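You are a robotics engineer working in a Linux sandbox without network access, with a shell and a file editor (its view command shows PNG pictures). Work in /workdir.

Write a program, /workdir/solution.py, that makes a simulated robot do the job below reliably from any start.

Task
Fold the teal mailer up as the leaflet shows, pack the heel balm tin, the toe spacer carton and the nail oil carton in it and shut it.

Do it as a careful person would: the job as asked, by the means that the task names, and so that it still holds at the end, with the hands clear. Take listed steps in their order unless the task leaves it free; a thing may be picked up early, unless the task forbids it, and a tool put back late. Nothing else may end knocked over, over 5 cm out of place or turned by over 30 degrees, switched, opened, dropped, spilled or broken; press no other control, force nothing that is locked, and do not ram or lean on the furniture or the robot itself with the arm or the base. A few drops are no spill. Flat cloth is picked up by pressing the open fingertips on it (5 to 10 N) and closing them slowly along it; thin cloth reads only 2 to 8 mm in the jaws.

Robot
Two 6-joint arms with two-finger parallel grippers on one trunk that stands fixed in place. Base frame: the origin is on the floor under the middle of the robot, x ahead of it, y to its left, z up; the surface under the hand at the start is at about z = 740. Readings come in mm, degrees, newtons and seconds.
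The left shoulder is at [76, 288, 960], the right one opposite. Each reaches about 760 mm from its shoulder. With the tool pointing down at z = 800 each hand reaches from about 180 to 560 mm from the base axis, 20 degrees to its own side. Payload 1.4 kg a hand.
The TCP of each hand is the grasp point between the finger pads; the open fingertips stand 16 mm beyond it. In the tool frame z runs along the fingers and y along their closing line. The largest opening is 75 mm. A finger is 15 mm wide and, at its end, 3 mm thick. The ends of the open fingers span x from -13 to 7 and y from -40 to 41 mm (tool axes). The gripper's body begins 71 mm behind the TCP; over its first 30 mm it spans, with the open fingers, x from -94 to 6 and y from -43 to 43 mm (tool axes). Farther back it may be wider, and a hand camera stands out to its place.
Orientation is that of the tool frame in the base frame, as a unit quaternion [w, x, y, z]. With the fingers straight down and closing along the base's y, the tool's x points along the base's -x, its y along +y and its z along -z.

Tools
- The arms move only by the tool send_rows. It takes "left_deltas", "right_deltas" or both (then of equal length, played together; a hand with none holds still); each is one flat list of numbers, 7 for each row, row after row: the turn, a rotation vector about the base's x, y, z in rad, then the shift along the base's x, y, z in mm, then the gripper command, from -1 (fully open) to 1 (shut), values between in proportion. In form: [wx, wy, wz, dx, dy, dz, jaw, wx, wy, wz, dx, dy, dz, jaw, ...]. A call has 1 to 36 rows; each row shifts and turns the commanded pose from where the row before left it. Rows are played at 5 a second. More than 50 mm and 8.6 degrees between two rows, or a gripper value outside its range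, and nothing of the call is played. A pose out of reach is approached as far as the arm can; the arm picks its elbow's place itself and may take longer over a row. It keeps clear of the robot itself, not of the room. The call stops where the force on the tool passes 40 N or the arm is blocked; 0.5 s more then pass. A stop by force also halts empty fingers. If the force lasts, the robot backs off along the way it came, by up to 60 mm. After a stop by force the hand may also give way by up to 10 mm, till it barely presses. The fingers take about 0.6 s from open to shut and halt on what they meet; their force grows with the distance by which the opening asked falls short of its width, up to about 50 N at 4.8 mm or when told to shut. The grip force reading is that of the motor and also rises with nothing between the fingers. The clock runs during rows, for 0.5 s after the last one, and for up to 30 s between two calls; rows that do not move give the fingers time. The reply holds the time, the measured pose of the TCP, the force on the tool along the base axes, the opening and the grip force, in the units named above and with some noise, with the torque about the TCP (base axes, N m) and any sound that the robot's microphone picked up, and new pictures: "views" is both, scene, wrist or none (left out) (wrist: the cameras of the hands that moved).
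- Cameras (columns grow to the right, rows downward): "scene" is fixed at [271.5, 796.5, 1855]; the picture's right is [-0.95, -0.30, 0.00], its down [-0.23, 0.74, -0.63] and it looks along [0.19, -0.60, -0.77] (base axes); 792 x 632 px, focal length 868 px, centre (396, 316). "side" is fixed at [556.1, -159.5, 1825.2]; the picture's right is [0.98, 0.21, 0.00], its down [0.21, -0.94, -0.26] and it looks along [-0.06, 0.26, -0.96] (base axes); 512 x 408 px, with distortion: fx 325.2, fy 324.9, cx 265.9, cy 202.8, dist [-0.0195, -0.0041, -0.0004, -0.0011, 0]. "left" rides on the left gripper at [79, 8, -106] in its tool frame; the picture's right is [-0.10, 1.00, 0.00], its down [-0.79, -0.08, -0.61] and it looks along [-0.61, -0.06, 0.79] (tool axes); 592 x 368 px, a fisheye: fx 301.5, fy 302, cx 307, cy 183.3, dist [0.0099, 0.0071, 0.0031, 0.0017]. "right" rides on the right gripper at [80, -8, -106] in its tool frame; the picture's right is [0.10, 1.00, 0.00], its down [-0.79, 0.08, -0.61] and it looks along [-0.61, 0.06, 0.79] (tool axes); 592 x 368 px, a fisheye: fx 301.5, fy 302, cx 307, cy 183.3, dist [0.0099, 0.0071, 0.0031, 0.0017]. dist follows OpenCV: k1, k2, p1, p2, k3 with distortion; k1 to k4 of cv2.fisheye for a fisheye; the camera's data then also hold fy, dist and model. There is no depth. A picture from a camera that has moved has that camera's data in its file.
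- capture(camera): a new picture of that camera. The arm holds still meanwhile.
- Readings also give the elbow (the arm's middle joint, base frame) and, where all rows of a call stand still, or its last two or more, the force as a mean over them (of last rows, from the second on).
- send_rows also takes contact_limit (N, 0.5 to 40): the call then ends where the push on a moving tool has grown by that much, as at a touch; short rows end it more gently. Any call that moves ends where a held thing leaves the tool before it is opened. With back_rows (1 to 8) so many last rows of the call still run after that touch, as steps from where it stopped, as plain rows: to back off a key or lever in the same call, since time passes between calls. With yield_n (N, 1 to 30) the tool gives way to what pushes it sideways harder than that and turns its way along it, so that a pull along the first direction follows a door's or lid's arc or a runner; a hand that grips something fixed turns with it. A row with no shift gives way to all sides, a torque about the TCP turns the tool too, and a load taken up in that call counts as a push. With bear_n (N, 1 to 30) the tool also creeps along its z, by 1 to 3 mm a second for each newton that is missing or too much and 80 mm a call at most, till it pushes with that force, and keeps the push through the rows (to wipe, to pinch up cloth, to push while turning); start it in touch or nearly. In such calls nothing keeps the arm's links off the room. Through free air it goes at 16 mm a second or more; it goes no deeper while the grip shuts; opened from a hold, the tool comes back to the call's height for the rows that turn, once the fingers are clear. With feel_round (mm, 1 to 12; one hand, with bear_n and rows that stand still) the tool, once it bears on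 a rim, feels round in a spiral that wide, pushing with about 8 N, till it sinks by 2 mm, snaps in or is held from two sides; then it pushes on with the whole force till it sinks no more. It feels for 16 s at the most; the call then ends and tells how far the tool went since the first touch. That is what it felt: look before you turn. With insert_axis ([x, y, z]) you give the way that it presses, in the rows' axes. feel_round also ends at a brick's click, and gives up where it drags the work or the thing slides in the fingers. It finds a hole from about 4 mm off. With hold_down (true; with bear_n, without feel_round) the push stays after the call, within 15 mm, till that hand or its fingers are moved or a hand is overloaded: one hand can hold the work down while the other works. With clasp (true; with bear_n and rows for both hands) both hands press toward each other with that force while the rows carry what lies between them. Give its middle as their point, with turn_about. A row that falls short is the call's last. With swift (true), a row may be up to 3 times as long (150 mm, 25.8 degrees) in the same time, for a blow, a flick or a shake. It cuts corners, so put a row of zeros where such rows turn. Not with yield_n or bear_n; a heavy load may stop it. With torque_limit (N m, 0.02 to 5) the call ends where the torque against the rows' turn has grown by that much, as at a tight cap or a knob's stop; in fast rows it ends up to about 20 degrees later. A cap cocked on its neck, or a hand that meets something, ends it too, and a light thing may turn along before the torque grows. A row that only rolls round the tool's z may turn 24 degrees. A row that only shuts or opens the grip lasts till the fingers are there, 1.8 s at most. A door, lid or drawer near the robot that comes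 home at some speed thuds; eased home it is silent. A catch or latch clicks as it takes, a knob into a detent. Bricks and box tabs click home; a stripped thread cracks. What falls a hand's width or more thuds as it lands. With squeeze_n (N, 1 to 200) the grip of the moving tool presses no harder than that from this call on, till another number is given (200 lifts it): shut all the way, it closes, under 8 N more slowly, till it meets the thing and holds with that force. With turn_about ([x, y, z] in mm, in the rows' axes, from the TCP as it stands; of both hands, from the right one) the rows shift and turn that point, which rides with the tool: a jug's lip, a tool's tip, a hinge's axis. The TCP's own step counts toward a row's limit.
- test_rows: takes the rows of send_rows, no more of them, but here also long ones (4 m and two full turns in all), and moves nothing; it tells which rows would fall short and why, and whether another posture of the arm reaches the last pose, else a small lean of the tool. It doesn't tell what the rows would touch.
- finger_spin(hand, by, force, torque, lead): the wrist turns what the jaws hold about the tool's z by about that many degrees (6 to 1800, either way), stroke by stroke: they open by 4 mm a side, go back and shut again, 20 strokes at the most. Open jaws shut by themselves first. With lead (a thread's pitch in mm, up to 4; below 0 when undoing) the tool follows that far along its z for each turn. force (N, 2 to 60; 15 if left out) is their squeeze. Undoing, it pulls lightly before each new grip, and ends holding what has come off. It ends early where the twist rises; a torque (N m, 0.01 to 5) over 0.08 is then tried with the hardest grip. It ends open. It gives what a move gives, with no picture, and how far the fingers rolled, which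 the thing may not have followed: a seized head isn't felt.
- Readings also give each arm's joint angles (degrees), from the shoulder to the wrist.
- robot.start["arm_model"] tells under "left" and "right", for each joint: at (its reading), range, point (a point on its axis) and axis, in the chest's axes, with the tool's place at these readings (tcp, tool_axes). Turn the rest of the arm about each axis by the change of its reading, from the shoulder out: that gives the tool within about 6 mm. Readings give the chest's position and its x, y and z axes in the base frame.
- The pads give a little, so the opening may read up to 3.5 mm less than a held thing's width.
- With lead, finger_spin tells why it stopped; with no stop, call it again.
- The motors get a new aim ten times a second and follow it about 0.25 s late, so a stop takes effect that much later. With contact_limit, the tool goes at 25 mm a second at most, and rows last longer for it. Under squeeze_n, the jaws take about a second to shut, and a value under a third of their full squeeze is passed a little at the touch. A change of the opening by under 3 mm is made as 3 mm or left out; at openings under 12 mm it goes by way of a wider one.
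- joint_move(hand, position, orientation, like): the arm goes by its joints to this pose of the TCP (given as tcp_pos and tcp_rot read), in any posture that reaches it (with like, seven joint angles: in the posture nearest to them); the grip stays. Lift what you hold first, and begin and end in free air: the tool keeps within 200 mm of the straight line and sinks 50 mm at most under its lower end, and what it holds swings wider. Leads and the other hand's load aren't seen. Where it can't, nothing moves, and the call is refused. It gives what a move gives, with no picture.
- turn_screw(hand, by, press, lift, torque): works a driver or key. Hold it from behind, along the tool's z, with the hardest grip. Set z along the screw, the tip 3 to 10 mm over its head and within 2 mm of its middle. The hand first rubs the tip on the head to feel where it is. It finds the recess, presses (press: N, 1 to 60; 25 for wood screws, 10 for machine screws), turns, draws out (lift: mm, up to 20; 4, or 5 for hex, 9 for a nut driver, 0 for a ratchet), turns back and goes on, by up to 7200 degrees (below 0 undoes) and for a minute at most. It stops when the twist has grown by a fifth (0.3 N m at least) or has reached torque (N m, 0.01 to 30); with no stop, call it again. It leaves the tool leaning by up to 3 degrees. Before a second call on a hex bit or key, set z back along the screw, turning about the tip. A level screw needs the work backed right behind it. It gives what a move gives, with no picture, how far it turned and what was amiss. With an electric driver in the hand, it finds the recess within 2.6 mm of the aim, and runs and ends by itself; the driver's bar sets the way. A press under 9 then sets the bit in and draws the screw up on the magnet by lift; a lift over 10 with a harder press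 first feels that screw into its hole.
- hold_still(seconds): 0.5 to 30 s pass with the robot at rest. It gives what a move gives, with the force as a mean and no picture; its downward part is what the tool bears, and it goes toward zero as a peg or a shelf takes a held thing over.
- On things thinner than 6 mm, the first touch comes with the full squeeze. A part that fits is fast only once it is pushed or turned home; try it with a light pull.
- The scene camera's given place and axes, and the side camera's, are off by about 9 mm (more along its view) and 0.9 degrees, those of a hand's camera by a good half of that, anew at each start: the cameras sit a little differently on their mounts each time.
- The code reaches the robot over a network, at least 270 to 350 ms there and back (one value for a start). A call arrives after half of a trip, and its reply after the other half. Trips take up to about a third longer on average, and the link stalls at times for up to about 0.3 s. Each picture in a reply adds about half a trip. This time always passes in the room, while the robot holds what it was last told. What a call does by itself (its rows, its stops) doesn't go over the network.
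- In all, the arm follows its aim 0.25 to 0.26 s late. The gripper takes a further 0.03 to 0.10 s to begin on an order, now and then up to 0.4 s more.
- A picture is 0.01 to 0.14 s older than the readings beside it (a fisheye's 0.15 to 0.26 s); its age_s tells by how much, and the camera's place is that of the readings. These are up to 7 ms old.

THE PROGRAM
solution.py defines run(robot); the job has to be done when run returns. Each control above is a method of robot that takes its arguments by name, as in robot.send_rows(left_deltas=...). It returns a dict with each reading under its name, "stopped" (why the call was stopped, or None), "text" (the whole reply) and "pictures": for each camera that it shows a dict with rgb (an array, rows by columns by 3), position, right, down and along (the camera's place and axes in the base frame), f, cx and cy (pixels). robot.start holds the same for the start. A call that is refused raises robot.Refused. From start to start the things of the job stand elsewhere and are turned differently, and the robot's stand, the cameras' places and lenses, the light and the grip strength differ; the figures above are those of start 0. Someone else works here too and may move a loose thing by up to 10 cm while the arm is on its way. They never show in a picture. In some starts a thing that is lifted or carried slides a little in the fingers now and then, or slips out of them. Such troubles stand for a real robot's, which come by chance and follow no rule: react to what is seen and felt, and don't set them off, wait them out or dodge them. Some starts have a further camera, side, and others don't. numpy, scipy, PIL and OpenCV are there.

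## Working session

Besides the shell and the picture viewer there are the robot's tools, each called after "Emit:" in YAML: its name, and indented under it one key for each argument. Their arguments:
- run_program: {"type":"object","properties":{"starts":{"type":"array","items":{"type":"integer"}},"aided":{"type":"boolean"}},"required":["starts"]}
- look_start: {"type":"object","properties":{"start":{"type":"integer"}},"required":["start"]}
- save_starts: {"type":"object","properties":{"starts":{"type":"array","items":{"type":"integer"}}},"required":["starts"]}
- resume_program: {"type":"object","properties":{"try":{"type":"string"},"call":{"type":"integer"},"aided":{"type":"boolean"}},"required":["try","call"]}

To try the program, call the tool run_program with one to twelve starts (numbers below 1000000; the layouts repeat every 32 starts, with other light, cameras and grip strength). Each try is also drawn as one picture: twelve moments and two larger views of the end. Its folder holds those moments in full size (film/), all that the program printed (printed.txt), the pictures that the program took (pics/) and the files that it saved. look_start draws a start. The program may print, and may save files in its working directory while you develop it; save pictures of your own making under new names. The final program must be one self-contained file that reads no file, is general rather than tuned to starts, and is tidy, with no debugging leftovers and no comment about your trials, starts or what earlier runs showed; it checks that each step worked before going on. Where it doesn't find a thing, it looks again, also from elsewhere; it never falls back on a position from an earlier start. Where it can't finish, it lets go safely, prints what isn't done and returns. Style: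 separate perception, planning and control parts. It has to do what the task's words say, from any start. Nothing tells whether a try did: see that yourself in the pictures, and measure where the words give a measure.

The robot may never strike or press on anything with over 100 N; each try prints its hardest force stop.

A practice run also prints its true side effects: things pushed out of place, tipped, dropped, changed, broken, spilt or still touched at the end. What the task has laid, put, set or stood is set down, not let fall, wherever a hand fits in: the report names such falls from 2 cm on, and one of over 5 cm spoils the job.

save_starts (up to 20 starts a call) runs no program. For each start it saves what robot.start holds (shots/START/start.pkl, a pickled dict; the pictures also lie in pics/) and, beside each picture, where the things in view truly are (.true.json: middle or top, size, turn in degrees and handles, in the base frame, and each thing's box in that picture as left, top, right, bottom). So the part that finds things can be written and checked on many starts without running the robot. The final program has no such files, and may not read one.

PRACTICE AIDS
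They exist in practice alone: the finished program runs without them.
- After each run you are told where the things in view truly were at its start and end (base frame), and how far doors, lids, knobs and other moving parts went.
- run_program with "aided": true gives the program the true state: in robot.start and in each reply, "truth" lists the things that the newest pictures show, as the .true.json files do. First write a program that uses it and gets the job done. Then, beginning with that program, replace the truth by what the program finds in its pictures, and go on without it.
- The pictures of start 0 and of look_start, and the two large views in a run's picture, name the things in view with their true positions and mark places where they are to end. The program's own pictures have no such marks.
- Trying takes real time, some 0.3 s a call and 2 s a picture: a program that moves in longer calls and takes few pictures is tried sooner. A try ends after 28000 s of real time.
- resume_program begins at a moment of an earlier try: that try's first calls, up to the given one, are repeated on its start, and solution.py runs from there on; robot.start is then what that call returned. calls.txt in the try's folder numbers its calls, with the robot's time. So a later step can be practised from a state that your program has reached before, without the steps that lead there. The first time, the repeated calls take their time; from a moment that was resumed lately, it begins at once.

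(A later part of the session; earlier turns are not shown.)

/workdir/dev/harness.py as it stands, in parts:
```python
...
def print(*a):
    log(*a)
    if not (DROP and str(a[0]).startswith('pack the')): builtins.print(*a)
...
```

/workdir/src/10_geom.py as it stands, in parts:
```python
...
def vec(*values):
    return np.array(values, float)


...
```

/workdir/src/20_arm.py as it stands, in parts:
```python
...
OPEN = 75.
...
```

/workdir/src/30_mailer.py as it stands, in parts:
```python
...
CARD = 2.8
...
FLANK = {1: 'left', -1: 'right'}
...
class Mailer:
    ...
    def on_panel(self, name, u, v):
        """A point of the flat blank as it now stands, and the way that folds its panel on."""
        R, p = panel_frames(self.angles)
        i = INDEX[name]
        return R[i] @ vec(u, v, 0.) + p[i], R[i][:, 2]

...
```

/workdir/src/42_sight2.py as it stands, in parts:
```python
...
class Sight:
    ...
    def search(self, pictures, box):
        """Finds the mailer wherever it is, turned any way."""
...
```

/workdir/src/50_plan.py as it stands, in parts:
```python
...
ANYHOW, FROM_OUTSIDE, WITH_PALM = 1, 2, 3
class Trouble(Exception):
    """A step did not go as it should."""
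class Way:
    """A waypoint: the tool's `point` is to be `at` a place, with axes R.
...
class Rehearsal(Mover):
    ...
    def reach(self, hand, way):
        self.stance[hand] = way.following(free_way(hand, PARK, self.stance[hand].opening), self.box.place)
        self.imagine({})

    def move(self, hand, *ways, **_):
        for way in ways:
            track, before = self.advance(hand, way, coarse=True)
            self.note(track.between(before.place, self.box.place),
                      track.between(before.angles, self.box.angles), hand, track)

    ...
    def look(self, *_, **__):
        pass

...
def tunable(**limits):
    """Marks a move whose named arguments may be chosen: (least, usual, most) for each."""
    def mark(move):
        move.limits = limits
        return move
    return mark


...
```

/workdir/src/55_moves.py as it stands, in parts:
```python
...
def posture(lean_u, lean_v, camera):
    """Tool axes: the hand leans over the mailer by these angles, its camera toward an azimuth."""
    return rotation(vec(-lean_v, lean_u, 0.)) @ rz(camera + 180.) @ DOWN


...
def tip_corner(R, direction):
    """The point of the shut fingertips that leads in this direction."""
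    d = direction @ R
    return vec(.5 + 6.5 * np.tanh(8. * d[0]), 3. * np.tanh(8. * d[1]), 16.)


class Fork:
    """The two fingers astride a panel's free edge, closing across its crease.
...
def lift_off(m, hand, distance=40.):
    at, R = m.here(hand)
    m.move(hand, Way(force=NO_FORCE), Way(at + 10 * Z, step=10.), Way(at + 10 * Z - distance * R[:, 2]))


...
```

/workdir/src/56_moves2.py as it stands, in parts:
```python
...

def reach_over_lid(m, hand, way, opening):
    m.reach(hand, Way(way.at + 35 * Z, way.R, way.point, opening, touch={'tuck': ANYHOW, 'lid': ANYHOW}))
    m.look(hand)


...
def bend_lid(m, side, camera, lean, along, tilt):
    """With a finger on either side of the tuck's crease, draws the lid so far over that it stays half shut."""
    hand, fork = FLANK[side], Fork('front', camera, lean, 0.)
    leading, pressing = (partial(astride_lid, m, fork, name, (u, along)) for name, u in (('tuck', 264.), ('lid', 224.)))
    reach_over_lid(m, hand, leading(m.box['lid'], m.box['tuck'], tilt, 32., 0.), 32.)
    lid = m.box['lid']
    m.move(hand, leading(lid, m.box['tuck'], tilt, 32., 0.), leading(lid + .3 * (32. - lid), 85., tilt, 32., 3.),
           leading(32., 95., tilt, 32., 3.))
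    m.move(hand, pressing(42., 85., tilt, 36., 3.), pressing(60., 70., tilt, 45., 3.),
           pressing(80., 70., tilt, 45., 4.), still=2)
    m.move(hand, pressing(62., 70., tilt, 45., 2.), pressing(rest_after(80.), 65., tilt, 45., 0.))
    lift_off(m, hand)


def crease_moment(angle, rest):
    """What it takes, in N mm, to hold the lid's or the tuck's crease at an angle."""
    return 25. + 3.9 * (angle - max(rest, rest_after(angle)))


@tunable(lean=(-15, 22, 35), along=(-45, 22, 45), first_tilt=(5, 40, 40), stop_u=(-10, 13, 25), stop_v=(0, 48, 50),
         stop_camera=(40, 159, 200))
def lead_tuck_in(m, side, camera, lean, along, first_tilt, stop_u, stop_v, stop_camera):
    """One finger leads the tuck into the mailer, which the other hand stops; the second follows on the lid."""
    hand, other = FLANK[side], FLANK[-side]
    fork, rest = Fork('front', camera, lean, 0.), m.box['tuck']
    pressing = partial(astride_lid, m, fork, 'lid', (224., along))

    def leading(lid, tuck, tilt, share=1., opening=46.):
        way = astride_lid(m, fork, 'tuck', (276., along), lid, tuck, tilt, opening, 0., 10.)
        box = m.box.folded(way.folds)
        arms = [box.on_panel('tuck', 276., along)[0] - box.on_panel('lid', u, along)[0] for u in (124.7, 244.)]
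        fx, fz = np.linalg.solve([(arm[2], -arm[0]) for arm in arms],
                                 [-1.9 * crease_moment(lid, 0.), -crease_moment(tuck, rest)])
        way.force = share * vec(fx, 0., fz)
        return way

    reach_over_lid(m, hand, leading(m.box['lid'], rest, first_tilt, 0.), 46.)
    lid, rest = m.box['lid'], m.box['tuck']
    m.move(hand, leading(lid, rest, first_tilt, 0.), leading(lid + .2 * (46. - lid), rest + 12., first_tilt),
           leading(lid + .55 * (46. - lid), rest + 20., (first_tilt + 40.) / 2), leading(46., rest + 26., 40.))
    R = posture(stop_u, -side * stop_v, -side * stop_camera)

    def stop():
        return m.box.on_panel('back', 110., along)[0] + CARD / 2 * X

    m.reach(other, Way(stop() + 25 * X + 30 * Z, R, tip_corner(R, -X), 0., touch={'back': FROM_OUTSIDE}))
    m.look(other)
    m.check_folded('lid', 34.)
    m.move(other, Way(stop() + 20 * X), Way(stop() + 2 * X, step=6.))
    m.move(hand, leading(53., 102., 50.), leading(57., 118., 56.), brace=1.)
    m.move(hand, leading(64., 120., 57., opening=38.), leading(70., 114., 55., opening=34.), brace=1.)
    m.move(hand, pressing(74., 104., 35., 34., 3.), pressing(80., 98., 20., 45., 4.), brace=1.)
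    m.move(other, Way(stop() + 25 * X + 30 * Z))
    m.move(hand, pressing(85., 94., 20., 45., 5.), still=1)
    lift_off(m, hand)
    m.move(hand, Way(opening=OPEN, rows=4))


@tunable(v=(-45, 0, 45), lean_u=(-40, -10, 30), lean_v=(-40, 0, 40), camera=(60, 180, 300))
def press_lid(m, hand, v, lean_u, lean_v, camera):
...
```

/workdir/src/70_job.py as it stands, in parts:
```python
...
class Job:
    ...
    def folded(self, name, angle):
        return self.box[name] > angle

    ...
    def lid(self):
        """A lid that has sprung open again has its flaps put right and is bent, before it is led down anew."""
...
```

Emit:
resume_program:
  try: "090_start222"
  call: 397
  aided: true

```text
start 222: the program ran to its end; ended at 1035 s after 81 calls; force stops 0; side effects: none; picture: runs/095_start222/film.png
truly, at the start (base frame, mm): teal mailer middle [438.0, 176.0, 741.0], turned -108.0 degrees; heel balm tin middle [495.0, -271.0, 756.0], turned 81.0 degrees; teal mailer inside top [442.0, 175.0, 743.0], turned -108.0 degrees; toe spacer carton middle [415.0, -266.0, 756.0], turned 87.0 degrees; nail oil carton middle [340.0, -261.0, 757.0], turned 92.0 degrees; teal mailer right front ear middle [312.0, 82.0, 741.0], turned to -0.0 degrees (shut 90.0, open 0.0); order board middle [418.0, -266.0, 744.0], turned 86.0 degrees; teal mailer right wall top middle [387.0, 14.0, 741.0], turned to 0.0 degrees (shut 90.0, open 0.0); teal mailer right outer wall middle [397.0, 48.0, 741.0], turned to 0.0 degrees (shut 90.0, open 0.0); teal mailer right inner wall middle [376.0, -18.0, 741.0], turned to 0.0 degrees (shut 90.0, open 0.0); teal mailer front wall middle [349.0, 204.0, 741.0], turned to 0.0 degrees (shut 90.0, open 0.0);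 teal mailer right back ear middle [487.0, 27.0, 741.0], turned to 0.0 degrees (shut 90.0, open 0.0); teal mailer back wall middle [527.0, 148.0, 741.0], turned to -0.0 degrees (shut 90.0, open 0.0); teal mailer left front ear middle [389.0, 325.0, 741.0], turned to -0.0 degrees (shut 90.0, open 0.0); teal mailer right lid wing middle [580.0, 10.0, 741.0], turned to 0.0 degrees (shut 90.0, open 0.0); teal mailer left outer wall middle [478.0, 305.0, 741.0], turned to 0.0 degrees (shut 90.0, open 0.0)
truly, at the end (base frame, mm): teal mailer middle [407.0, 88.0, 741.0], turned -83.0 degrees; heel balm tin middle [434.0, 151.0, 751.0], turned 97.0 degrees; teal mailer inside top [411.0, 88.0, 743.0], turned -83.0 degrees; toe spacer carton middle [435.0, 30.0, 751.0], turned -173.0 degrees; nail oil carton middle [425.0, 82.0, 752.0], turned 7.0 degrees; teal mailer left wall top middle [395.0, 187.0, 805.0], turned to 85.7 degrees (shut 90.0, open 0.0); order board middle [418.0, -266.0, 744.0], turned 86.0 degrees; teal mailer left outer wall middle [395.0, 190.0, 773.0], turned to 89.6 degrees (shut 90.0, open 0.0); teal mailer left lid wing middle [397.0, 179.0, 779.0], turned to 89.5 degrees (shut 90.0, open 0.0); teal mailer left inner wall middle [396.0, 183.0, 774.0], turned to 93.6 degrees (shut 90.0, open 0.0); teal mailer lid middle [407.0, 88.0, 802.0], turned to 91.3 degrees (shut 90.0, open 0.0); teal mailer front wall middle [345.0, 80.0, 773.0], turned to 89.2 degrees (shut 90.0, open 0.0); teal mailer tuck flap middle [348.0, 81.0, 772.0], turned to 88.3 degrees (shut 90.0, open 0.0); teal mailer back wall middle [467.0, 95.0, 773.0], turned to 90.9 degrees (shut 90.0, open 0.0); teal mailer right wall top middle [418.0, -12.0, 805.0], turned to 86.9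 degrees (shut 90.0, open 0.0); teal mailer right outer wall middle [419.0, -15.0, 773.0], turned to 89.6 degrees (shut 90.0, open 0.0)
truly, parts that move: teal mailer right front ear turns from 90 (shut) to 0 (open) degrees: -0 at the start, -0 to 89.6 on the way, 89.5 at the end; teal mailer right wall top turns from 90 (shut) to 0 (open) degrees: 0 at the start, 0 to 86.9 on the way, 86.9 at the end; teal mailer right outer wall turns from 90 (shut) to 0 (open) degrees: 0 at the start, 0 to 89.6 on the way, 89.6 at the end; teal mailer right inner wall turns from 90 (shut) to 0 (open) degrees: 0 at the start, 0 to 92.5 on the way, 92.5 at the end; teal mailer front wall turns from 90 (shut) to 0 (open) degrees: 0 at the start, 0 to 91.1 on the way, 89.2 at the end; teal mailer right back ear turns from 90 (shut) to 0 (open) degrees: 0 at the start, 0 to 0 on the way, 0 at the end; teal mailer back wall turns from 90 (shut) to 0 (open) degrees: -0 at the start, -0 to 91.2 on the way, 90.9 at the end; teal mailer left front ear turns from 90 (shut) to 0 (open) degrees: -0 at the start, -0 to -0 on the way, -0 at the end
shut the lid: the lid stands at 9 degrees, not 34 or more
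UNDONE []
wall 08:47:04 08:50:43 calls 430 time 1033.7 real 218
```

```bash
cd /workdir && cat runs/095_start222/trace.txt | cut -c1-200
```

```text
   [352] look lr 0.88 moved[12 -2 -1] [405 90 4] err [-9 -4 -1] fr=91(-1) li=-2(-0) LT=86(+1) LW=90(-1) RT=87(+0) RW=91(+2) tu=62(-3) 
# shut the lid @352 t=892 real=3
 = lead_tuck_in Lik=10@0/27 lean=22 along=22 first_tilt=40 stop_u=13 stop_v=48 stop_camera=159 side=-1 camera=-1 
      ~354 travel r at [38 22 237] short [-0 -6 -6] w 46.2
   [356] look r 0.88 [405 90 4] err [-8 -4 -1] RI=92(+0) 
      ~357 move r at [-49 22 127] short [-8 1 -2] w 46.2
      ~358 travel l at [88 22 80] short [0 -1 -1] w 0.0
   [360] look l 0.90 [405 90 4] err [-8 -5 -1] ba=91(+1) li=9(+0) tu=112(-0) 
shut the lid: the lid stands at 9 degrees, not 34 or more
      ~361 move r at [-48 24 129] short [-4 0 -1] w 46.2
      ~362 move l at [91 45 111] short [1 -2 -0] w 0.0
      ~363 move r at [-48 24 129] short [-3 0 -1] w 58.5
      ~364 move r at [-78 5 184] short [2 0 2] w 58.3
      ~366 travel l at [-56 280 271] short [3 0 2] w 0.0
      ~367 travel r at [-97 -441 271] short [3 1 1] w 58.3
   [370] look lr 0.89 [405 90 4] err [-8 -4 -1] li=2(+1) tu=70(+50) 
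# shut the lid @370 t=926 real=50
 = bend_lid Lbox=13@10/19 lean=-27 along=25 tilt=-6 side=1 camera=-1 
      ~371 travel l at [34 25 209] short [0 2 1] w 31.9
   [373] look l 0.78 [405 90 4] err [-8 -4 -1] tu=70(+49) 
      ~374 move l at [37 25 174] short [5 2 -8] w 32.1
   [375] peek [405 90 4] err [-8 -4 -1] li=2(-1) tu=96(+23) 
      ~376 move l at [16 25 180] short [-2 1 -0] w 31.9
   [377] peek [405 90 4] err [-8 -4 -1] li=9(+2) tu=94(-9) 
      ~378 move l at [-22 25 153] short [-10 2 -9] w 32.1
   [379] peek [405 90 4] err [-8 -4 -1] li=22(+10) tu=98(-3) 
      ~380 move l at [-7 25 138] short [3 3 -2] w 35.4
   [381] peek [402 89 5] err [-4 -3 -2] li=42(+0) tu=77(+8) 
      ~382 move l at [-26 25 114] short [1 3 -3] w 45.5
   [383] peek [400 89 5] err [-3 -3 -1] li=58(+2) tu=70(+0) 
      ~384 move l at [-38 25 81] short [2 2 3] w 45.5
   [385] peek [400 89 5] err [-3 -3 -1] li=82(-2) 
      ~386 move l at [-28 25 111] short [2 -0 3] w 45.5
   [387] peek [400 89 5] err [-3 -3 -1] li=64(-2) 
      ~388 move l at [-5 25 139] short [0 0 -1] w 45.5
   [389] peek [400 89 5] err [-3 -3 -1] li=46(-5) 
      ~390 move l at [-5 25 139] short [0 0 -1] w 45.5
   [391] peek [400 89 5] err [-3 -3 -1]  
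      ~392 move l at [-5 25 149] short [1 0 -1] w 45.5
   [393] peek [400 89 5] err [-3 -3 -1]  
      ~394 move l at [-1 43 185] short [-1 1 -1] w 45.5
   [395] peek [400 89 5] err [-3 -3 -1]  
      ~396 travel l at [-56 279 271] short [1 -1 -2] w 45.5
   [399] look lr 0.90 [400 89 5] err [-7 -5 -1]  
# shut the lid @399 t=967 real=119
 = lead_tuck_in Rtrunk=7@13/25 lean=23 along=17 first_tilt=40 stop_u=14 stop_v=45 stop_camera=165 side=-1 camera=-1 
      ~400 travel r at [-58 17 168] short [2 -5 -0] w 46.4
   [402] look r 0.95 [400 89 5] err [-7 -5 -1]  
      ~403 move r at [-52 17 116] short [1 9 11] w 46.4
      ~405 travel l at [85 17 80] short [4 5 6] w 0.0
   [407] look l 0.91 moved[19 -3 1] [417 86 6] err [-6 -5 -1] li=57(-3) tu=78(+2) 
      ~408 move l at [62 17 50] short [3 0 2] w 0.0
      ~409 move r at [-49 17 91] short [1 14 12] w 46.6
      ~410 move r at [-54 17 66] short [-8 13 -5] w 32.8
      ~411 move r at [-41 17 77] short [-9 5 -3] w 45.1
      ~412 move l at [85 17 80] short [1 -3 0] w 0.0
      ~413 move r at [-42 17 68] short [-9 4 -11] w 45.1
      ~414 move r at [-54 1 113] short [1 3 -0] w 45.3
      ~415 move r at [-54 1 113] short [5 4 2] w 75.0
      ~416 travel l at [-59 286 271] short [2 -4 -1] w 0.0
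      ~417 travel r at [-125 -433 271] short [1 1 3] w 75.0
   [420] look lr 0.95 moved[-11 1 1] [407 88 7] err [-7 -5 -1] fr=89(+1) ba=90(+1) li=79(-1) tu=98(+7) 
# shut the lid @420 t=1014 real=194
 = press_lid Lik=12@0/8 v=0 lean_u=-10 lean_v=0 camera=180 right 
      ~422 travel r at [-40 -0 119] short [-2 -4 2] w 0.0
   [424] look r 0.94 [407 88 7] err [-9 -5 -1]  
      ~425 move r at [-41 0 64] short [3 2 0] w 0.0
      ~426 move r at [-48 0 113] short [2 0 -2] w 0.0
      ~427 travel r at [-118 -434 271] short [5 -5 -3] w 0.0
   [430] look lr 0.94 [407 88 7] err [-10 -4 -1] fr=89(+1) ba=91(+4) li=91(-9) tu=88(+2) 
UNDONE []
wall 08:47:04 08:50:43 calls 430 time 1033.7 real 218
```

```bash
cd /workdir && grep -n "MISHAPS =" -A6 src/*.py; grep -h "= lead_tuck_in" runs/0[6-9]*/trace.txt | grep -o "first_tilt=[0-9]*" | sort | uniq -c; python3 - <<'P'
p='src/56_moves2.py'; t=open(p).read()
old=t[t.index("@tunable(lean=(-15, 22, 35), along=(-45, 22, 45)"):t.index("@tunable(v=(-45, 0, 45), lean_u=(-40, -10, 30)")]
new='''@tunable(lean=(-15, 22, 35), along=(-45, 22, 45), first_tilt=(5, 40, 40), stop_u=(-10, 13, 25), stop_v=(0, 48, 50),
         stop_camera=(40, 159, 200))
def lead_tuck_in(m, side, camera, lean, along, first_tilt, stop_u, stop_v, stop_camera):
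    """One finger leads the tuck into the mailer, which the other hand stops; the second follows on the lid."""
    hand, other, fork = FLANK[side], FLANK[-side], Fork('front', camera, lean, 0.)
    on_tuck, pressing = (partial(astride_lid, m, fork, name, (u, along)) for name, u in (('tuck', 276.), ('lid', 224.)))
    reach_over_lid(m, hand, on_tuck(m.box['lid'], m.box['tuck'], first_tilt, 46., 0.), 46.)
    rest = {name: m.box[name] for name in ('lid', 'tuck')}

    def leading(lid, tuck, tilt, opening=46.):
        way = on_tuck(lid, tuck, tilt, opening, 0., 10.)
        box = m.box.folded(way.folds)
        arms = [box.on_panel('tuck', 276., along)[0] - box.on_panel('lid', u, along)[0] for u in (124.7, 244.)]
        fx, fz = np.linalg.solve([(arm[2], -arm[0]) for arm in arms],
                                 [-1.9 * crease_moment(lid, rest['lid']), -crease_moment(tuck, rest['tuck'])])
        way.force = vec(fx, 0., fz)
        return way

    def stop():
        return m.box.on_panel('back', 110., along)[0] + CARD / 2 * X

    stages = (8., 12., first_tilt), (25., 20., (first_tilt + 40.) / 2), (46., 26., 40.)
    m.move(hand, on_tuck(*rest.values(), first_tilt, 46., 0., 10.),
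           *(leading(lid, rest['tuck'] + more, tilt) for lid, more, tilt in stages if lid > 1.25 * rest['lid']))
    R = posture(stop_u, -side * stop_v, -side * stop_camera)
    m.reach(other, Way(stop() + 25 * X + 30 * Z, R, tip_corner(R, -X), 0., touch={'back': FROM_OUTSIDE}))
    m.look(other)
    if m.box['lid'] < 34.:
        m.box.angles = m.box.folded(rest).angles
        raise Trouble('the lid does not follow the finger')
    m.move(other, Way(stop() + 20 * X), Way(stop() + 2 * X, step=6.))
    m.move(hand, leading(53., 102., 50.), leading(57., 118., 56.), brace=1.)
    m.move(hand, leading(64., 120., 57., 38.), leading(70., 114., 55., 34.), brace=1.)
    m.move(hand, pressing(74., 104., 35., 34., 3.), pressing(80., 98., 20., 45., 4.), brace=1.)
    m.move(other, Way(stop() + 25 * X + 30 * Z))
    m.move(hand, pressing(85., 94., 20., 45., 5.), still=1)
    lift_off(m, hand)
    m.move(hand, Way(opening=OPEN, rows=4))


'''
t=t.replace(old,new); open(p,'w').write(t)
P
cp src_ctx20a/50_plan.py src/; sh mk.sh "$(cat dev/r222.txt)
MAXTRY=6; SNAP={}; SPLIT=True"
```

```text
src/42_sight2.py:20:MISHAPS = [(('front',), [(-18,), (18,)]),
src/42_sight2.py-21-           (('back', 'lid', 'tuck'),
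src/42_sight2.py-22-            [(0, 0, 0), (-12, 22, 0), (-25, 50, -20), (-45, 55, -20), (0, 80, 0), (8, -20, 0)]),
src/42_sight2.py-23-           *(([f'{flank} outer', f'{flank} top', f'{flank} inner'],
src/42_sight2.py-24-              [(0, 40, -40), (-20, 20, 20), (20, -20, -20), (-20, -60, -60)]) for flank in SIDE)]
src/42_sight2.py-25-
src/42_sight2.py-26-
      2 first_tilt=39
     55 first_tilt=40
```

```bash
cd /workdir && python3 - <<'P'
p='src/56_moves2.py'; t=open(p).read()
t=t.replace('''@tunable(lean=(-15, 22, 35), along=(-45, 22, 45), first_tilt=(5, 40, 40), stop_u=(-10, 13, 25), stop_v=(0, 48, 50),
         stop_camera=(40, 159, 200))
def lead_tuck_in(m, side, camera, lean, along, first_tilt, stop_u''','''@tunable(lean=(-15, 22, 35), along=(-45, 22, 45), stop_u=(-10, 13, 25), stop_v=(0, 48, 50), stop_camera=(40, 159, 200))
def lead_tuck_in(m, side, camera, lean, along, stop_u''')
t=t.replace('''    reach_over_lid(m, hand, on_tuck(m.box['lid'], m.box['tuck'], first_tilt, 46., 0.), 46.)
    rest = {name: m.box[name] for name in ('lid', 'tuck')}
''','''    reach_over_lid(m, hand, on_tuck(*lid_at_rest(m).values(), 40., 46., 0.), 46.)
    rest = lid_at_rest(m)
''')
t=t.replace('''    stages = (8., 12., first_tilt), (25., 20., (first_tilt + 40.) / 2), (46., 26., 40.)
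    m.move(hand, on_tuck(*rest.values(), first_tilt, 46., 0., 10.),
           *(leading(lid, rest['tuck'] + more, tilt) for lid, more, tilt in stages if lid > 1.25 * rest['lid']))
''','''    stages = [(lid, rest['tuck'] + more) for lid, more in ((8, 12), (25, 20), (46, 26)) if lid > 1.25 * rest['lid']]
    m.move(hand, on_tuck(*rest.values(), 40., 46., 0., 10.), *(leading(*stage, 40.) for stage in stages))
''')
old=t[t.index("def reach_over_lid("):t.index("    m.move(hand, pressing(42., 85.")]
new='''def lid_at_rest(m):
    """The angles of the untouched lid and its tuck.  The cameras see the tuck nearly edge on, and may misjudge it."""
    return {'lid': m.box['lid'], 'tuck': np.clip(m.box['tuck'], 50., 75.)}


def reach_over_lid(m, hand, way, opening):
    m.reach(hand, Way(way.at + 35 * Z, way.R, way.point, opening, touch={'tuck': ANYHOW, 'lid': ANYHOW}))
    m.look(hand)


@tunable(lean=(-35, -20, 20), along=(-40, 15, 55), tilt=(-12, -5, 10))
def bend_lid(m, side, camera, lean, along, tilt):
    """With a finger on either side of the tuck's crease, draws the lid so far over that it stays half shut."""
    hand, fork = FLANK[side], Fork('front', camera, lean, 0.)
    on_tuck, pressing = (partial(astride_lid, m, fork, name, (u, along)) for name, u in (('tuck', 264.), ('lid', 224.)))
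    reach_over_lid(m, hand, on_tuck(*lid_at_rest(m).values(), tilt, 32., 0.), 32.)
    lid, tuck = lid_at_rest(m).values()
    m.move(hand, on_tuck(lid, tuck, tilt, 32., 0.), on_tuck(lid + .3 * (32. - lid), 85., tilt, 32., 3.),
           on_tuck(32., 95., tilt, 32., 3.))
'''
t=t.replace(old,new); open(p,'w').write(t)
P
sh mk.sh "$(cat dev/r222.txt)
MAXTRY=6; SNAP={'lead_tuck_in':('scene',)}; SPLIT=True; THR=2"; awk 'length>120' src/*.py
```

```text
(no output)
```

Emit:
resume_program:
  try: "090_start222"
  call: 397
  aided: true

```text
start 222: the program ran to its end; ended at 1039 s after 92 calls; force stops 0; side effects: none; picture: runs/096_start222/film.png
truly, at the start (base frame, mm): teal mailer middle [438.0, 176.0, 741.0], turned -108.0 degrees; heel balm tin middle [495.0, -271.0, 756.0], turned 81.0 degrees; teal mailer inside top [442.0, 175.0, 743.0], turned -108.0 degrees; toe spacer carton middle [415.0, -266.0, 756.0], turned 87.0 degrees; nail oil carton middle [340.0, -261.0, 757.0], turned 92.0 degrees; teal mailer right front ear middle [312.0, 82.0, 741.0], turned to -0.0 degrees (shut 90.0, open 0.0); order board middle [418.0, -266.0, 744.0], turned 86.0 degrees; teal mailer right wall top middle [387.0, 14.0, 741.0], turned to 0.0 degrees (shut 90.0, open 0.0); teal mailer right outer wall middle [397.0, 48.0, 741.0], turned to 0.0 degrees (shut 90.0, open 0.0); teal mailer right inner wall middle [376.0, -18.0, 741.0], turned to 0.0 degrees (shut 90.0, open 0.0); teal mailer front wall middle [349.0, 204.0, 741.0], turned to 0.0 degrees (shut 90.0, open 0.0); teal mailer right back ear middle [487.0, 27.0, 741.0], turned to 0.0 degrees (shut 90.0, open 0.0); teal mailer back wall middle [527.0, 148.0, 741.0], turned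 to -0.0 degrees (shut 90.0, open 0.0); teal mailer left front ear middle [389.0, 325.0, 741.0], turned to -0.0 degrees (shut 90.0, open 0.0); teal mailer right lid wing middle [580.0, 10.0, 741.0], turned to 0.0 degrees (shut 90.0, open 0.0); teal mailer left outer wall middle [478.0, 305.0, 741.0], turned to 0.0 degrees (shut 90.0, open 0.0)
truly, at the end (base frame, mm): teal mailer middle [389.0, 92.0, 741.0], turned -85.0 degrees; heel balm tin middle [418.0, 154.0, 751.0], turned 95.0 degrees; teal mailer inside top [393.0, 93.0, 743.0], turned -85.0 degrees; toe spacer carton middle [415.0, 35.0, 751.0], turned -175.0 degrees; nail oil carton middle [407.0, 86.0, 752.0], turned 5.0 degrees; teal mailer left wall top middle [380.0, 192.0, 805.0], turned to 85.7 degrees (shut 90.0, open 0.0); teal mailer left lid wing middle [378.0, 184.0, 789.0], turned to 89.5 degrees (shut 90.0, open 0.0); order board middle [418.0, -266.0, 744.0], turned 86.0 degrees; teal mailer left outer wall middle [380.0, 195.0, 773.0], turned to 89.6 degrees (shut 90.0, open 0.0); teal mailer lid middle [390.0, 92.0, 812.0], turned to 81.9 degrees (shut 90.0, open 0.0); teal mailer tuck flap middle [330.0, 87.0, 791.0], turned to 96.5 degrees (shut 90.0, open 0.0); teal mailer front wall middle [327.0, 87.0, 773.0], turned to 89.3 degrees (shut 90.0, open 0.0); teal mailer back wall middle [449.0, 97.0, 773.0], turned to 90.8 degrees (shut 90.0, open 0.0); teal mailer right wall top middle [397.0, -8.0, 805.0], turned to 86.9 degrees (shut 90.0, open 0.0); teal mailer right outer wall middle [397.0, -11.0, 773.0], turned to 89.6 degrees (shut 90.0, open 0.0); teal mailer right lid wing middle [393.0, 1.0, 789.0], turned to 90.7 degrees (shut 90.0, open 0.0)
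truly, parts that move: teal mailer right front ear turns from 90 (shut) to 0 (open) degrees: -0 at the start, -0 to 89.6 on the way, 89.5 at the end; teal mailer right wall top turns from 90 (shut) to 0 (open) degrees: 0 at the start, 0 to 86.9 on the way, 86.9 at the end; teal mailer right outer wall turns from 90 (shut) to 0 (open) degrees: 0 at the start, 0 to 89.6 on the way, 89.6 at the end; teal mailer right inner wall turns from 90 (shut) to 0 (open) degrees: 0 at the start, 0 to 92.5 on the way, 92.5 at the end; teal mailer front wall turns from 90 (shut) to 0 (open) degrees: 0 at the start, 0 to 91.1 on the way, 89.3 at the end; teal mailer right back ear turns from 90 (shut) to 0 (open) degrees: 0 at the start, 0 to 89.6 on the way, 89.6 at the end; teal mailer back wall turns from 90 (shut) to 0 (open) degrees: -0 at the start, -0 to 91.2 on the way, 90.8 at the end; teal mailer left front ear turns from 90 (shut) to 0 (open) degrees: -0 at the start, -0 to -0 on the way, -0 at the end
shut the lid: the lid does not follow the finger
UNDONE []
wall 08:52:16 08:56:51 calls 441 time 1037.8 real 275
```

```bash
cd /workdir && awk '/does not follow/{p=1} p' runs/096_start222/trace.txt | grep -v travel | cut -c1-200
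```

```text
shut the lid: the lid does not follow the finger
      ~369 move r at [-48 24 129] short [-6 -1 -5] w 46.2
      ~370 move l at [90 44 111] short [2 -2 3] w 0.0
      ~371 move r at [-48 24 129] short [-5 -1 -4] w 58.5
      ~372 move r at [-78 5 184] short [1 1 1] w 58.5
   [377] look lr 0.92 [405 90 4] err [-9 -4 -1] li=1(+0) tu=70(-2) 
# shut the lid @377 t=931 real=76
 = bend_lid Lik=12@10/19 lean=-27 along=25 tilt=-6 side=1 camera=-1 
   [380] look l 0.87 [405 90 4] err [-8 -4 -1]  
      ~381 move l at [-23 25 153] short [-10 3 -9] w 32.1
      ~382 move l at [-38 25 80] short [2 1 3] w 43.6
      ~383 move l at [-6 25 139] short [2 -1 1] w 43.6
      ~384 move l at [-2 43 184] short [2 1 1] w 43.6
   [388] look lr 0.90 [400 90 5] err [-7 -5 -1] li=45(-2) 
# shut the lid @388 t=958 real=124
 = lead_tuck_in Rtrunk=10@11/24 lean=23 along=19 stop_u=14 stop_v=43 stop_camera=165 side=-1 camera=-1 
   [391] look r 0.95 [400 90 5] err [-7 -4 -1]  
      ~392 move r at [-57 19 134] short [-0 1 -0] w 45.5
   [393] peek [401 90 5] err [-8 -5 -1]  
   [397] look l 0.94 [401 90 5] err [-6 -4 -1]  
      ~398 move l at [80 19 50] short [1 1 -1] w 0.0
   [399] peek [401 90 5] err [-6 -4 -1]  
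      ~400 move l at [62 19 50] short [2 2 0] w 0.0
   [401] peek [401 90 5] err [-6 -4 -1]  
      ~402 move r at [-54 19 102] short [-1 6 6] w 45.5
   [403] peek [401 90 5] err [-6 -4 -1] li=52(+1) tu=110(-8) 
      ~404 move r at [-48 19 92] short [-6 11 6] w 45.8
   [405] peek [399 90 5] err [-4 -3 -1] tu=128(-10) 
      ~406 move r at [-49 19 79] short [-9 11 -2] w 37.8
   [407] peek [399 89 5] err [-4 -3 -2] li=58(+6) tu=133(-13) 
      ~408 move r at [-54 19 67] short [-12 11 -9] w 33.0
   [409] peek [398 89 6] err [-3 -3 -2] li=63(+7) tu=137(-23) 
      ~410 move r at [-39 19 88] short [-4 4 3] w 33.2
   [411] peek [391 92 5] err [4 -5 -1] li=77(-3) tu=126(-22) 
      ~412 move r at [-40 19 78] short [-7 3 -1] w 44.4
   [413] peek [390 92 5] err [5 -6 -1] li=80(-0) tu=102(-4) 
      ~414 move l at [85 19 80] short [1 1 -1] w 0.0
   [415] peek [390 92 5] err [5 -6 -1]  
      ~416 move r at [-41 19 69] short [-8 3 -9] w 44.4
   [417] peek [390 92 5] err [5 -6 -1]  
      ~418 move r at [-41 19 69] short [-9 3 -9] w 44.4
   [419] peek [390 92 5] err [5 -6 -1]  
      ~420 move r at [-41 19 79] short [-7 2 -3] w 44.7
   [421] peek [388 92 5] err [7 -6 -1] tu=100(-6) 
      ~422 move r at [-54 4 114] short [-2 1 1] w 44.7
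   [423] peek [389 92 5] err [6 -6 -1] li=78(+7) 
      ~424 move r at [-54 4 114] short [1 2 3] w 74.6
   [425] peek [389 92 5] err [6 -6 -1]  
   [430] look lr 0.93 moved[-13 2 0] [389 92 5] err [-6 -4 -1] tu=98(+6) 
# shut the lid @430 t=1016 real=243
 = press_lid Lik=11@0/8 v=0 lean_u=-10 lean_v=0 camera=180 right 
   [434] look r 0.93 [389 92 5] err [-8 -4 -1] tu=98(+6) 
      ~435 move r at [-41 -0 64] short [4 4 0] w 0.0
      ~436 move r at [-48 0 113] short [0 5 -2] w 0.0
   [441] look lr 0.95 [389 92 5] err [-8 -3 -1] li=82(-0) tu=96(+8) 
UNDONE []
wall 08:52:16 08:56:51 calls 441 time 1037.8 real 275
```

```bash
cd /workdir && python3 - <<'P'
import glob,re
for f in sorted(glob.glob('/workdir/runs/0[6-9]*/trace.txt')):
    t=open(f).read()
    B=re.split(r'\n(?=# )',t)
    for i,blk in enumerate(B):
        if re.search(r'\n = press_lid (?!.*REFUSED)',blk):
            def v(l): return ' '.join(re.findall(r'\b(?:li|ba)=-?\d+(?:\([-+]\d+\))?',l))
            prev=[l for l in B[i-1].split('\n') if '] look' in l][-1]
            L=[l for l in blk.split('\n') if '] look' in l]
            M=re.findall(r'move (\w) at \[\S+ \S+ (\S+)\] short \[\S+ \S+ (\S+)\]',blk)
            print(f.split('/')[-2].replace('start',''), v(prev),'|', ' | '.join(v(l) for l in L), '  ',M[-2][0], len(M)-2, int(M[-2][1])-int(M[-2][2]))
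P
sed -n 1,200p src/40_sight.py | sed -n '/^def edge_samples\|^EDGE\|^class Fit/,$p' | head -150
```

```text
061_8  |  |     r 0 60
062_10 li=77(-1) |  | li=91(-6)    r 0 62
062_11 li=77(-1) |  | li=91(-2)    r 0 62
062_12 li=78(+0) |  | li=91(-7)    l 0 62
062_13 li=77(-1) |  | li=91(-8)    r 0 61
062_14 li=91(-9) | li=91(-8) | li=91(-8)    r 7 60
062_15 li=78(+0) |  | li=91(-1)    r 3 65
062_21 li=91(+2) |  |     r 0 59
062_23 li=78(-0) |  | li=91(-1)    r 0 60
062_25 li=90(-5) |  |     l 7 65
062_26 li=78(-1) |  | li=91(-7)    r 0 61
068_19 li=91(-8) | li=91(-7) | li=91(-8)    r 7 62
068_24 li=91(-8) |  |     r 7 61
068_27 li=78(-1) |  | li=91(-8)    r 0 62
068_28 li=77(-0) |  | li=91(-0)    r 7 64
068_29 li=78(-1) |  | li=91(-8)    l 0 63
068_30 li=78(-1) |  | li=91(-7)    r 0 63
068_31 li=79(-1) |  | li=91(-8)    r 7 65
068_33 li=78(-0) |  | li=91(-2)    r 7 64
068_34 li=79(-1) |  | li=91(-2)    r 0 61
068_35 li=78(-1) |  | li=91(-1)    l 0 62
068_38 li=91(+0) |  |     r 0 62
069_32 li=78(-0) |  | li=91(-6)    l 0 64
069_37 li=91(-1) |  |     l 7 65
069_39 li=78(-1) |  | li=91(-7)    r 0 63
069_40 li=77(-1) |  | li=91(+18)    l 0 63
069_40 li=91(+18) | li=91(+17) | li=91(+19)    l 7 65
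069_41 li=78(-0) |  | li=91(-8)    l 0 63
069_42 li=78(+1) |  | li=91(-1)    r 0 63
069_43 li=77(+0) |  | li=90(-4)    r 0 63
069_44 li=91(-7) |  |     l 8 62
069_44  |  |     l 0 64
069_45 li=77(-1) |  | li=91(-8)    r 0 61
069_46 li=79(-1) |  | li=91(-6)    r 0 62
069_47 li=76(-1) |  | li=90(-1)    r 0 64
069_48 li=77(-1) |  | li=91(-8)    r 0 62
077_130 li=78(-1) |  | li=91(-8)    r 0 62
077_131 li=91(-8) |  | li=91(-8)    l 7 65
077_132 li=77(-1) |  | li=91(-7)    r 0 62
077_133 li=77(-1) |  | li=91(-7)    l 0 62
077_134 li=91(+2) |  |     r 0 62
077_135 li=78(-1) |  | li=91(-7)    r 0 62
077_136 li=77(-0) |  | li=91(-7)    l 0 63
077_137 li=90(-7) |  | li=91(-8)    l 7 62
077_138 li=91(-7) |  | li=91(-7)    r 7 61
083_166 li=91(-7) | li=91(-6) | li=91(-7)    r 7 62
083_170 li=77(-2) |  | li=91(-2)    r 0 61
083_174 li=75(-0) |  | li=90(-2)    r 0 62
083_180 li=78(-0) |  | li=91(-8)    l 0 64
083_181 li=77(-0) |  | li=90(-2)    l 0 63
083_186 li=77(-0) |  | li=91(-7)    r 0 62
091_222 li=76(-0) |  | li=91(-8)    r 7 63
091_223 li=77(-1) |  | li=91(-8)    l 7 65
095_222 ba=90(+1) li=79(-1) |  | ba=91(+4) li=91(-9)    r 0 64
096_222  |  | li=82(-0)    r 0 64
EDGE_PANEL, EDGE_POINT, EDGE_NORMAL, EDGE_CREASE = border_samples()


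def placed_frames(states):
    """Rotation and shift of each panel in the robot's frame."""
    R, p = panel_frames(states[..., ANGLES])
    turn = rz(states[..., PLACE][..., None, 2])
    origin = states[..., None, PLACE] * (X + Y) + TABLE_Z * Z
    return turn @ R, apply(turn, p) + origin


def first_panel(frames, eye, points):
    """The panel that each ray from the eye through a point meets first (-1: none), and how far along."""
    R, p = frames
    start = apply(transposed(R), eye - p)
    ways = (points - eye) @ R
    along = (CARD / 2 * np.sign(start[:, 2:]) - start[:, 2:]) / (ways[..., 2] + 1e-9)
    hits = start[:, None] + along[..., None] * ways
    within = (hits @ transposed(BORDER_NORMALS) <= BORDER_OFFSETS[:, None] + .3).all(2)
    along = np.where(within & (along > 0.), along, np.inf)
    return np.where(np.isfinite(along.min(0)), along.argmin(0), -1), along.min(0)


class Edges:
    """The points of the mailer's edges that a picture should show in some state, and what it does show."""

    def __init__(self, picture, state):
        self.picture = picture
        frames = R, p = placed_frames(state)
        eye = picture.pose(state)[1]
        face = np.sign(((eye - p) * R[:, :, 2]).sum(1))[EDGE_PANEL]
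        bend = np.tan(np.radians(np.minimum(state[ANGLES][EDGE_CREASE], 90.) / 2))
        local = EDGE_POINT + CARD / 2 * face[:, None] * (Z - bend[:, None] * EDGE_NORMAL)
        points = apply(R[EDGE_PANEL], local) + p[EDGE_PANEL]
        pixels = picture.project(state, points)
        index = np.nonzero(picture.sample(picture.hidden, pixels[None], 1.)[0] < .1)[0]
        panel, points, pixels = EDGE_PANEL[index], points[index], pixels[index]

        outward = apply(R[panel], EDGE_NORMAL[index])
        lengthwise, ray = np.cross(R[panel, :, 2], outward), points - eye
        across = unit(np.cross(lengthwise, ray))
        across *= np.sign((across * outward).sum(1, keepdims=True))
        grain = np.linalg.norm(ray, axis=1) / picture.focal[0]
        (inner, _), (outer, depth), (farther, _) = (
            first_panel(frames, eye, points + across * step * grain[:, None]) for step in (-3.5, 3., 6.))
        cut_width = CARD * -(unit(ray) * outward).sum(1) / grain * (EDGE_CREASE[index] == 0)
        tilt = np.abs((R[panel, :, 2] * R[outer, :, 2]).sum(1))
        kind = np.select([(outer < 0) & (farther < 0), cut_width > 1., (outer >= 0) & (tilt < cos(35.))],
                         [OUTLINE, CUT, FOLD], -1)
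        tangent = picture.project(state, points + lengthwise) - pixels
        normal = unit(tangent[:, ::-1] * (1., -1.))
        normal *= np.sign((normal * (picture.project(state, points + across) - pixels)).sum(1, keepdims=True))
        keep = (inner == panel) & (kind >= 0) & ((depth > .97) | (EDGE_CREASE[index] > 0))
        self.panel, self.local, self.kind = panel[keep], local[index][keep], kind[keep]
        self.pixels, self.normal = pixels[keep], normal[keep]
        self.noise = np.hypot(.6, .8 / grain[keep])
        self.weight = np.minimum(np.linalg.norm(tangent[keep], axis=1) / 4., .25) * vec(1., .6, .5)[self.kind]

    def shifts(self, states, frames):
        """How far each point moves along its normal in each of a stack of states."""
        R, p = frames
        points = apply(R[:, self.panel], self.local) + p[:, self.panel]
        return ((self.picture.project(states, points) - self.pixels) * self.normal).sum(2)

    def candidates(self, reach):
        """Offsets along each normal at which there is an edge of the right kind, and their strengths."""
        n, half = len(reach), int(reach.max()) + 5
        steps = np.arange(-half, half + 1.)
        line = self.pixels[:, None] + steps[:, None] * self.normal[:, None]
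        aside = (self.normal[:, ::-1] * (1., -1.))[:, None]
        shades = sum(self.picture.sample(self.picture.shades, line + k * aside) for k in (-1.5, 0., 1.5)) / 3
        free = self.picture.sample(self.picture.hidden, line, 1.) < .1

        def at(values, offset):
            return values[:, 4 + offset:len(steps) - 4 + offset]

        teal, chroma, light = tealness(shades), shades[..., 0], np.log(shades[..., 1] + 6.)
        drop = (at(chroma, -1) - at(chroma, 1)) / np.maximum(at(chroma, -3), 15.)
        slope = np.where((self.kind == FOLD)[:, None], 2.5 * np.abs(at(light, 1) - at(light, -1)), drop)
        beyond = np.choose(self.kind[:, None], [1. - at(teal, 3), 1., at(teal, 3)])
```

```bash
cd /workdir && cat dev/relook.py dev/runlib.py; sed -n '/^class Fit/,/^def /p' src/40_sight.py; cat dev/viz.py | head -40
```

```text
"""python3 dev/relook.py 052:1@84 052:9@96,99 ... (or 052:1@bad : all looks with an angle error > 12)"""
exec(open('/workdir/dev/rl.py').read())
cv2.setNumThreads(1)
def load(R,c):
    sd,box,touched,reading=pickle.loads(R.looks[c]); s=Sight(); s.__dict__.update(sd)
    pics=R.pictures(c); things=[]
    for k in range(c,c-len(pics),-1): things+=R.reading(k).get('truth',[])
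    return s,box,touched,[Picture(cam,P,reading) for cam,P in pics],truth_of(things)
def relook(R,c):
    s,box,touched,pics,(place,ang,T)=load(R,c); t=time.time(); s.update(pics,box,touched)
    e=box.place-place if place is not None else vec(0,0,0); e[2]=wrap(e[2])
    print(R.d[-11:],c,f'{s.fit.agreement:.2f} sc {s.fit.score:.0f} {time.time()-t:.1f}s',ints(e),' '.join(f'{SHORT[n]}={a:.0f}({box[n]-a:+.0f})' for n,a in ang.items() if abs(box[n]-a)>6),'TILT %d'%T['teal mailer']['tilt'] if T.get('teal mailer',{}).get('tilt') else '',flush=True)
    return s,box,pics
if sys.argv[0].endswith('relook.py'):
    for a in sys.argv[1:]:
        n,cs=a.split('@'); R=Run(n)
        for c in cs.split(','): relook(R,int(c))
import pickle,glob,json,cv2,numpy as np,os
def rundir(r): return sorted(glob.glob('/workdir/runs/'+(str(r).replace(':','_start') if ':' in str(r) else f'{int(r):03d}_*')))[0]
def load_log(r):
    """list of (call,name,args,reply,{camera:file})"""
    d=rundir(r); log=pickle.load(open(d+'/log.pkl','rb')); out=[]
    files=sorted(glob.glob(d+'/pics/*.png')); first=os.path.basename(files[0])[:3]
    need=sum(len(e[4]) for e in log); files=files[len(files)-need:] if need else []
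    for c,name,k,rep,cams in log:
        pics={}
        for cam in cams:
            f=next(f for f in files if f.endswith(cam+'.png')); files.remove(f); pics[cam]=f
        out.append((c,name,k,rep,pics))
    return out
def picture(f):
    P=json.load(open(f[:-4]+'.json')); P['rgb']=cv2.imread(f)[...,::-1].copy(); return P
class Fit:
    """The state that best explains the edges in some pictures, given a mean and a root of its covariance."""

    def __init__(self, pictures, mean, root, start=None, spreads=(1., .4, .12, .04)):
        self.pictures, self.mean, self.root = pictures, mean, root
        self.z = np.zeros(root.shape[1]) if start is None else start
        self.information = np.eye(root.shape[1])
        self.random = np.random.default_rng(0)
        self.score, self.agreement = -np.inf, 0.
        for spread in spreads:
            self.improve(spread)

    @property
    def state(self):
        return self.mean + self.root @ self.z

    def improve(self, spread):
        """Searches along the normals, as far as this share of the uncertainty may take each point."""
        state = self.state
        edges = [e for e in (Edges(picture, state) for picture in self.pictures) if len(e.panel)]
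        if not edges:
            return
        varied = state + .01 * self.root.T
        frames = placed_frames(varied)
        slopes = [100. * e.shifts(varied, frames).T for e in edges]
        doubts = [spread * np.linalg.norm(A, axis=1) for A in slopes]
        found = [e.candidates(np.clip(3.5 * d + 3. * e.noise, 5., 110.)) for e, d in zip(edges, doubts)]
        A, doubt, offsets, strengths = map(np.concatenate, (slopes, doubts, *zip(*found)))
        noise, weight, kind = (np.concatenate([getattr(e, key) for e in edges])
                               for key in ('noise', 'weight', 'kind'))
        steps = self.random.normal(0., 1.2 * spread, (int(4 + 20 * spread), len(self.z)))
        steps[0] = 0.
        for share in (1., .6, .35, .2, .1, .05, .02, 0., 0.):
            width = np.hypot(1.5 * noise, share * doubt)
            misses = offsets - (steps @ A.T)[..., None]
            likeness = strengths * np.exp(-.5 * (misses / width[:, None]) ** 2)
            belief = likeness / (likeness.sum(2, keepdims=True) + .12)
            stiffness = weight / np.hypot(noise, share * doubt) ** 2
            information = np.eye(len(self.z)) + (A.T * (stiffness * belief.sum(2))[:, None]) @ A
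            pull = (stiffness * (belief * offsets).sum(2)) @ A - self.z
            steps = np.linalg.solve(information, pull[..., None])[..., 0]
        match = likeness.max(2)
        scores = np.log(vec(.2, .5, .6)[kind] + 6. * match) @ weight - .5 * ((self.z + steps) ** 2).sum(1)
        best = np.argmax(scores)
        self.z, self.score, self.information = self.z + steps[best], scores[best], information[best]
        outline = weight * (kind == OUTLINE)
        self.agreement = outline @ (match[best] > .2) / (outline.sum() + 1.)

    def covariance(self):
        return self.root @ np.linalg.solve(self.information, self.root.T)


def root_of(covariance):
def poses(ang):
    """panel -> (R,p) in the mailer frame (z=0: table)"""
    P={'base':(np.eye(3),np.array([0,0,T/2]))}
    for n,d in PAN.items():
        if d['parent']:
            R,p=P[d['parent']]; Q=rv(d['ax']*np.radians(ang.get(n,0.))); P[n]=(R@Q,p+R@(d['pt']-Q@d['pt']))
    return P
def box_pts(x,y,z): return [(a,b,c) for a in x for b in y for c in z]
def hand_parts(w):
    parts=[]
    lv=((16,-6,3),(0,-20,7),(-20,-48,14),(-30,-62,18),(-45,-94,24),(-62,-94,24))
    for s in (1,-1):
        for (z0,x0,t0),(z1,x1,t1) in zip(lv,lv[1:]):
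            parts.append(box_pts((x0,7),(s*w/2,s*(w/2+t0)),(z0,))+box_pts((x1,7),(s*w/2,s*(w/2+t1)),(z1,)))
    parts.append(box_pts((-94,6),(-43,43),(-62,-85)))
    parts.append([(-44+33*np.cos(a),33*np.sin(a),z) for a in np.arange(8)*np.pi/4 for z in (-85,-200)])
    parts.append(box_pts((-15,),(-6,6),(-128,-140))+box_pts((75,),(-6,6),(-108,-120)))
    parts.append(box_pts((70,95),(-18,18),(-98,-124)))
    return [np.array(p,float) for p in parts]
def hand_cloud(w):
    o=[]
    for i,P in enumerate(hand_parts(w)):
        for a in range(len(P)):
            for b in range(a):
                n=max(2,int(np.linalg.norm(P[a]-P[b])/7)); o.append(P[a]+(P[b]-P[a])*np.linspace(0,1,n)[:,None])
    o=np.vstack(o); return np.unique((o/2).round()*2,axis=0)
def poly_dist(poly,X):
    a=poly[:,:2]; d=np.roll(a,-1,0)-a; r=X[:,None,:2]-a
    t=np.clip((r*d).sum(2)/(d*d).sum(1),0,1); e=np.linalg.norm(r-t[...,None]*d,axis=2).min(1)
    return np.hypot(np.where(inside(poly,X),0,e),X[:,2])-T/2
def clearance(X,ang):
    return {n:poly_dist(PAN[n]['poly'],(X-p)@R).min() for n,(R,p) in poses(ang).items()}
def draw(ang,hands,az,el,size=(330,300),k=.75,ctr=(0,0,70),label=''):
    """hands: list of (tcp,R,width) in the mailer frame; looks toward azimuth az from elevation el"""
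    f=Rz(az)@Ry(el)@[1,0,0]; r=Rz(az)@[0,-1,0]; d=np.cross(f,r); im=np.full((size[1],size[0],3),255,np.uint8)
    pr=lambda X:np.round((np.c_[(X-ctr)@r,(X-ctr)@d]*k+np.array(size)/2)*8).astype(np.int32)
    it=[]
    for n,(R,p) in poses(ang).items():
        X=PAN[n]['poly']@R.T+p; it.append(((X@f).mean()+(1000 if X[:,2].max()<3 else 0),pr(X),(90,200,190)))
    for (p,R,w),col in zip(hands,((230,90,90),(110,110,240))):
```

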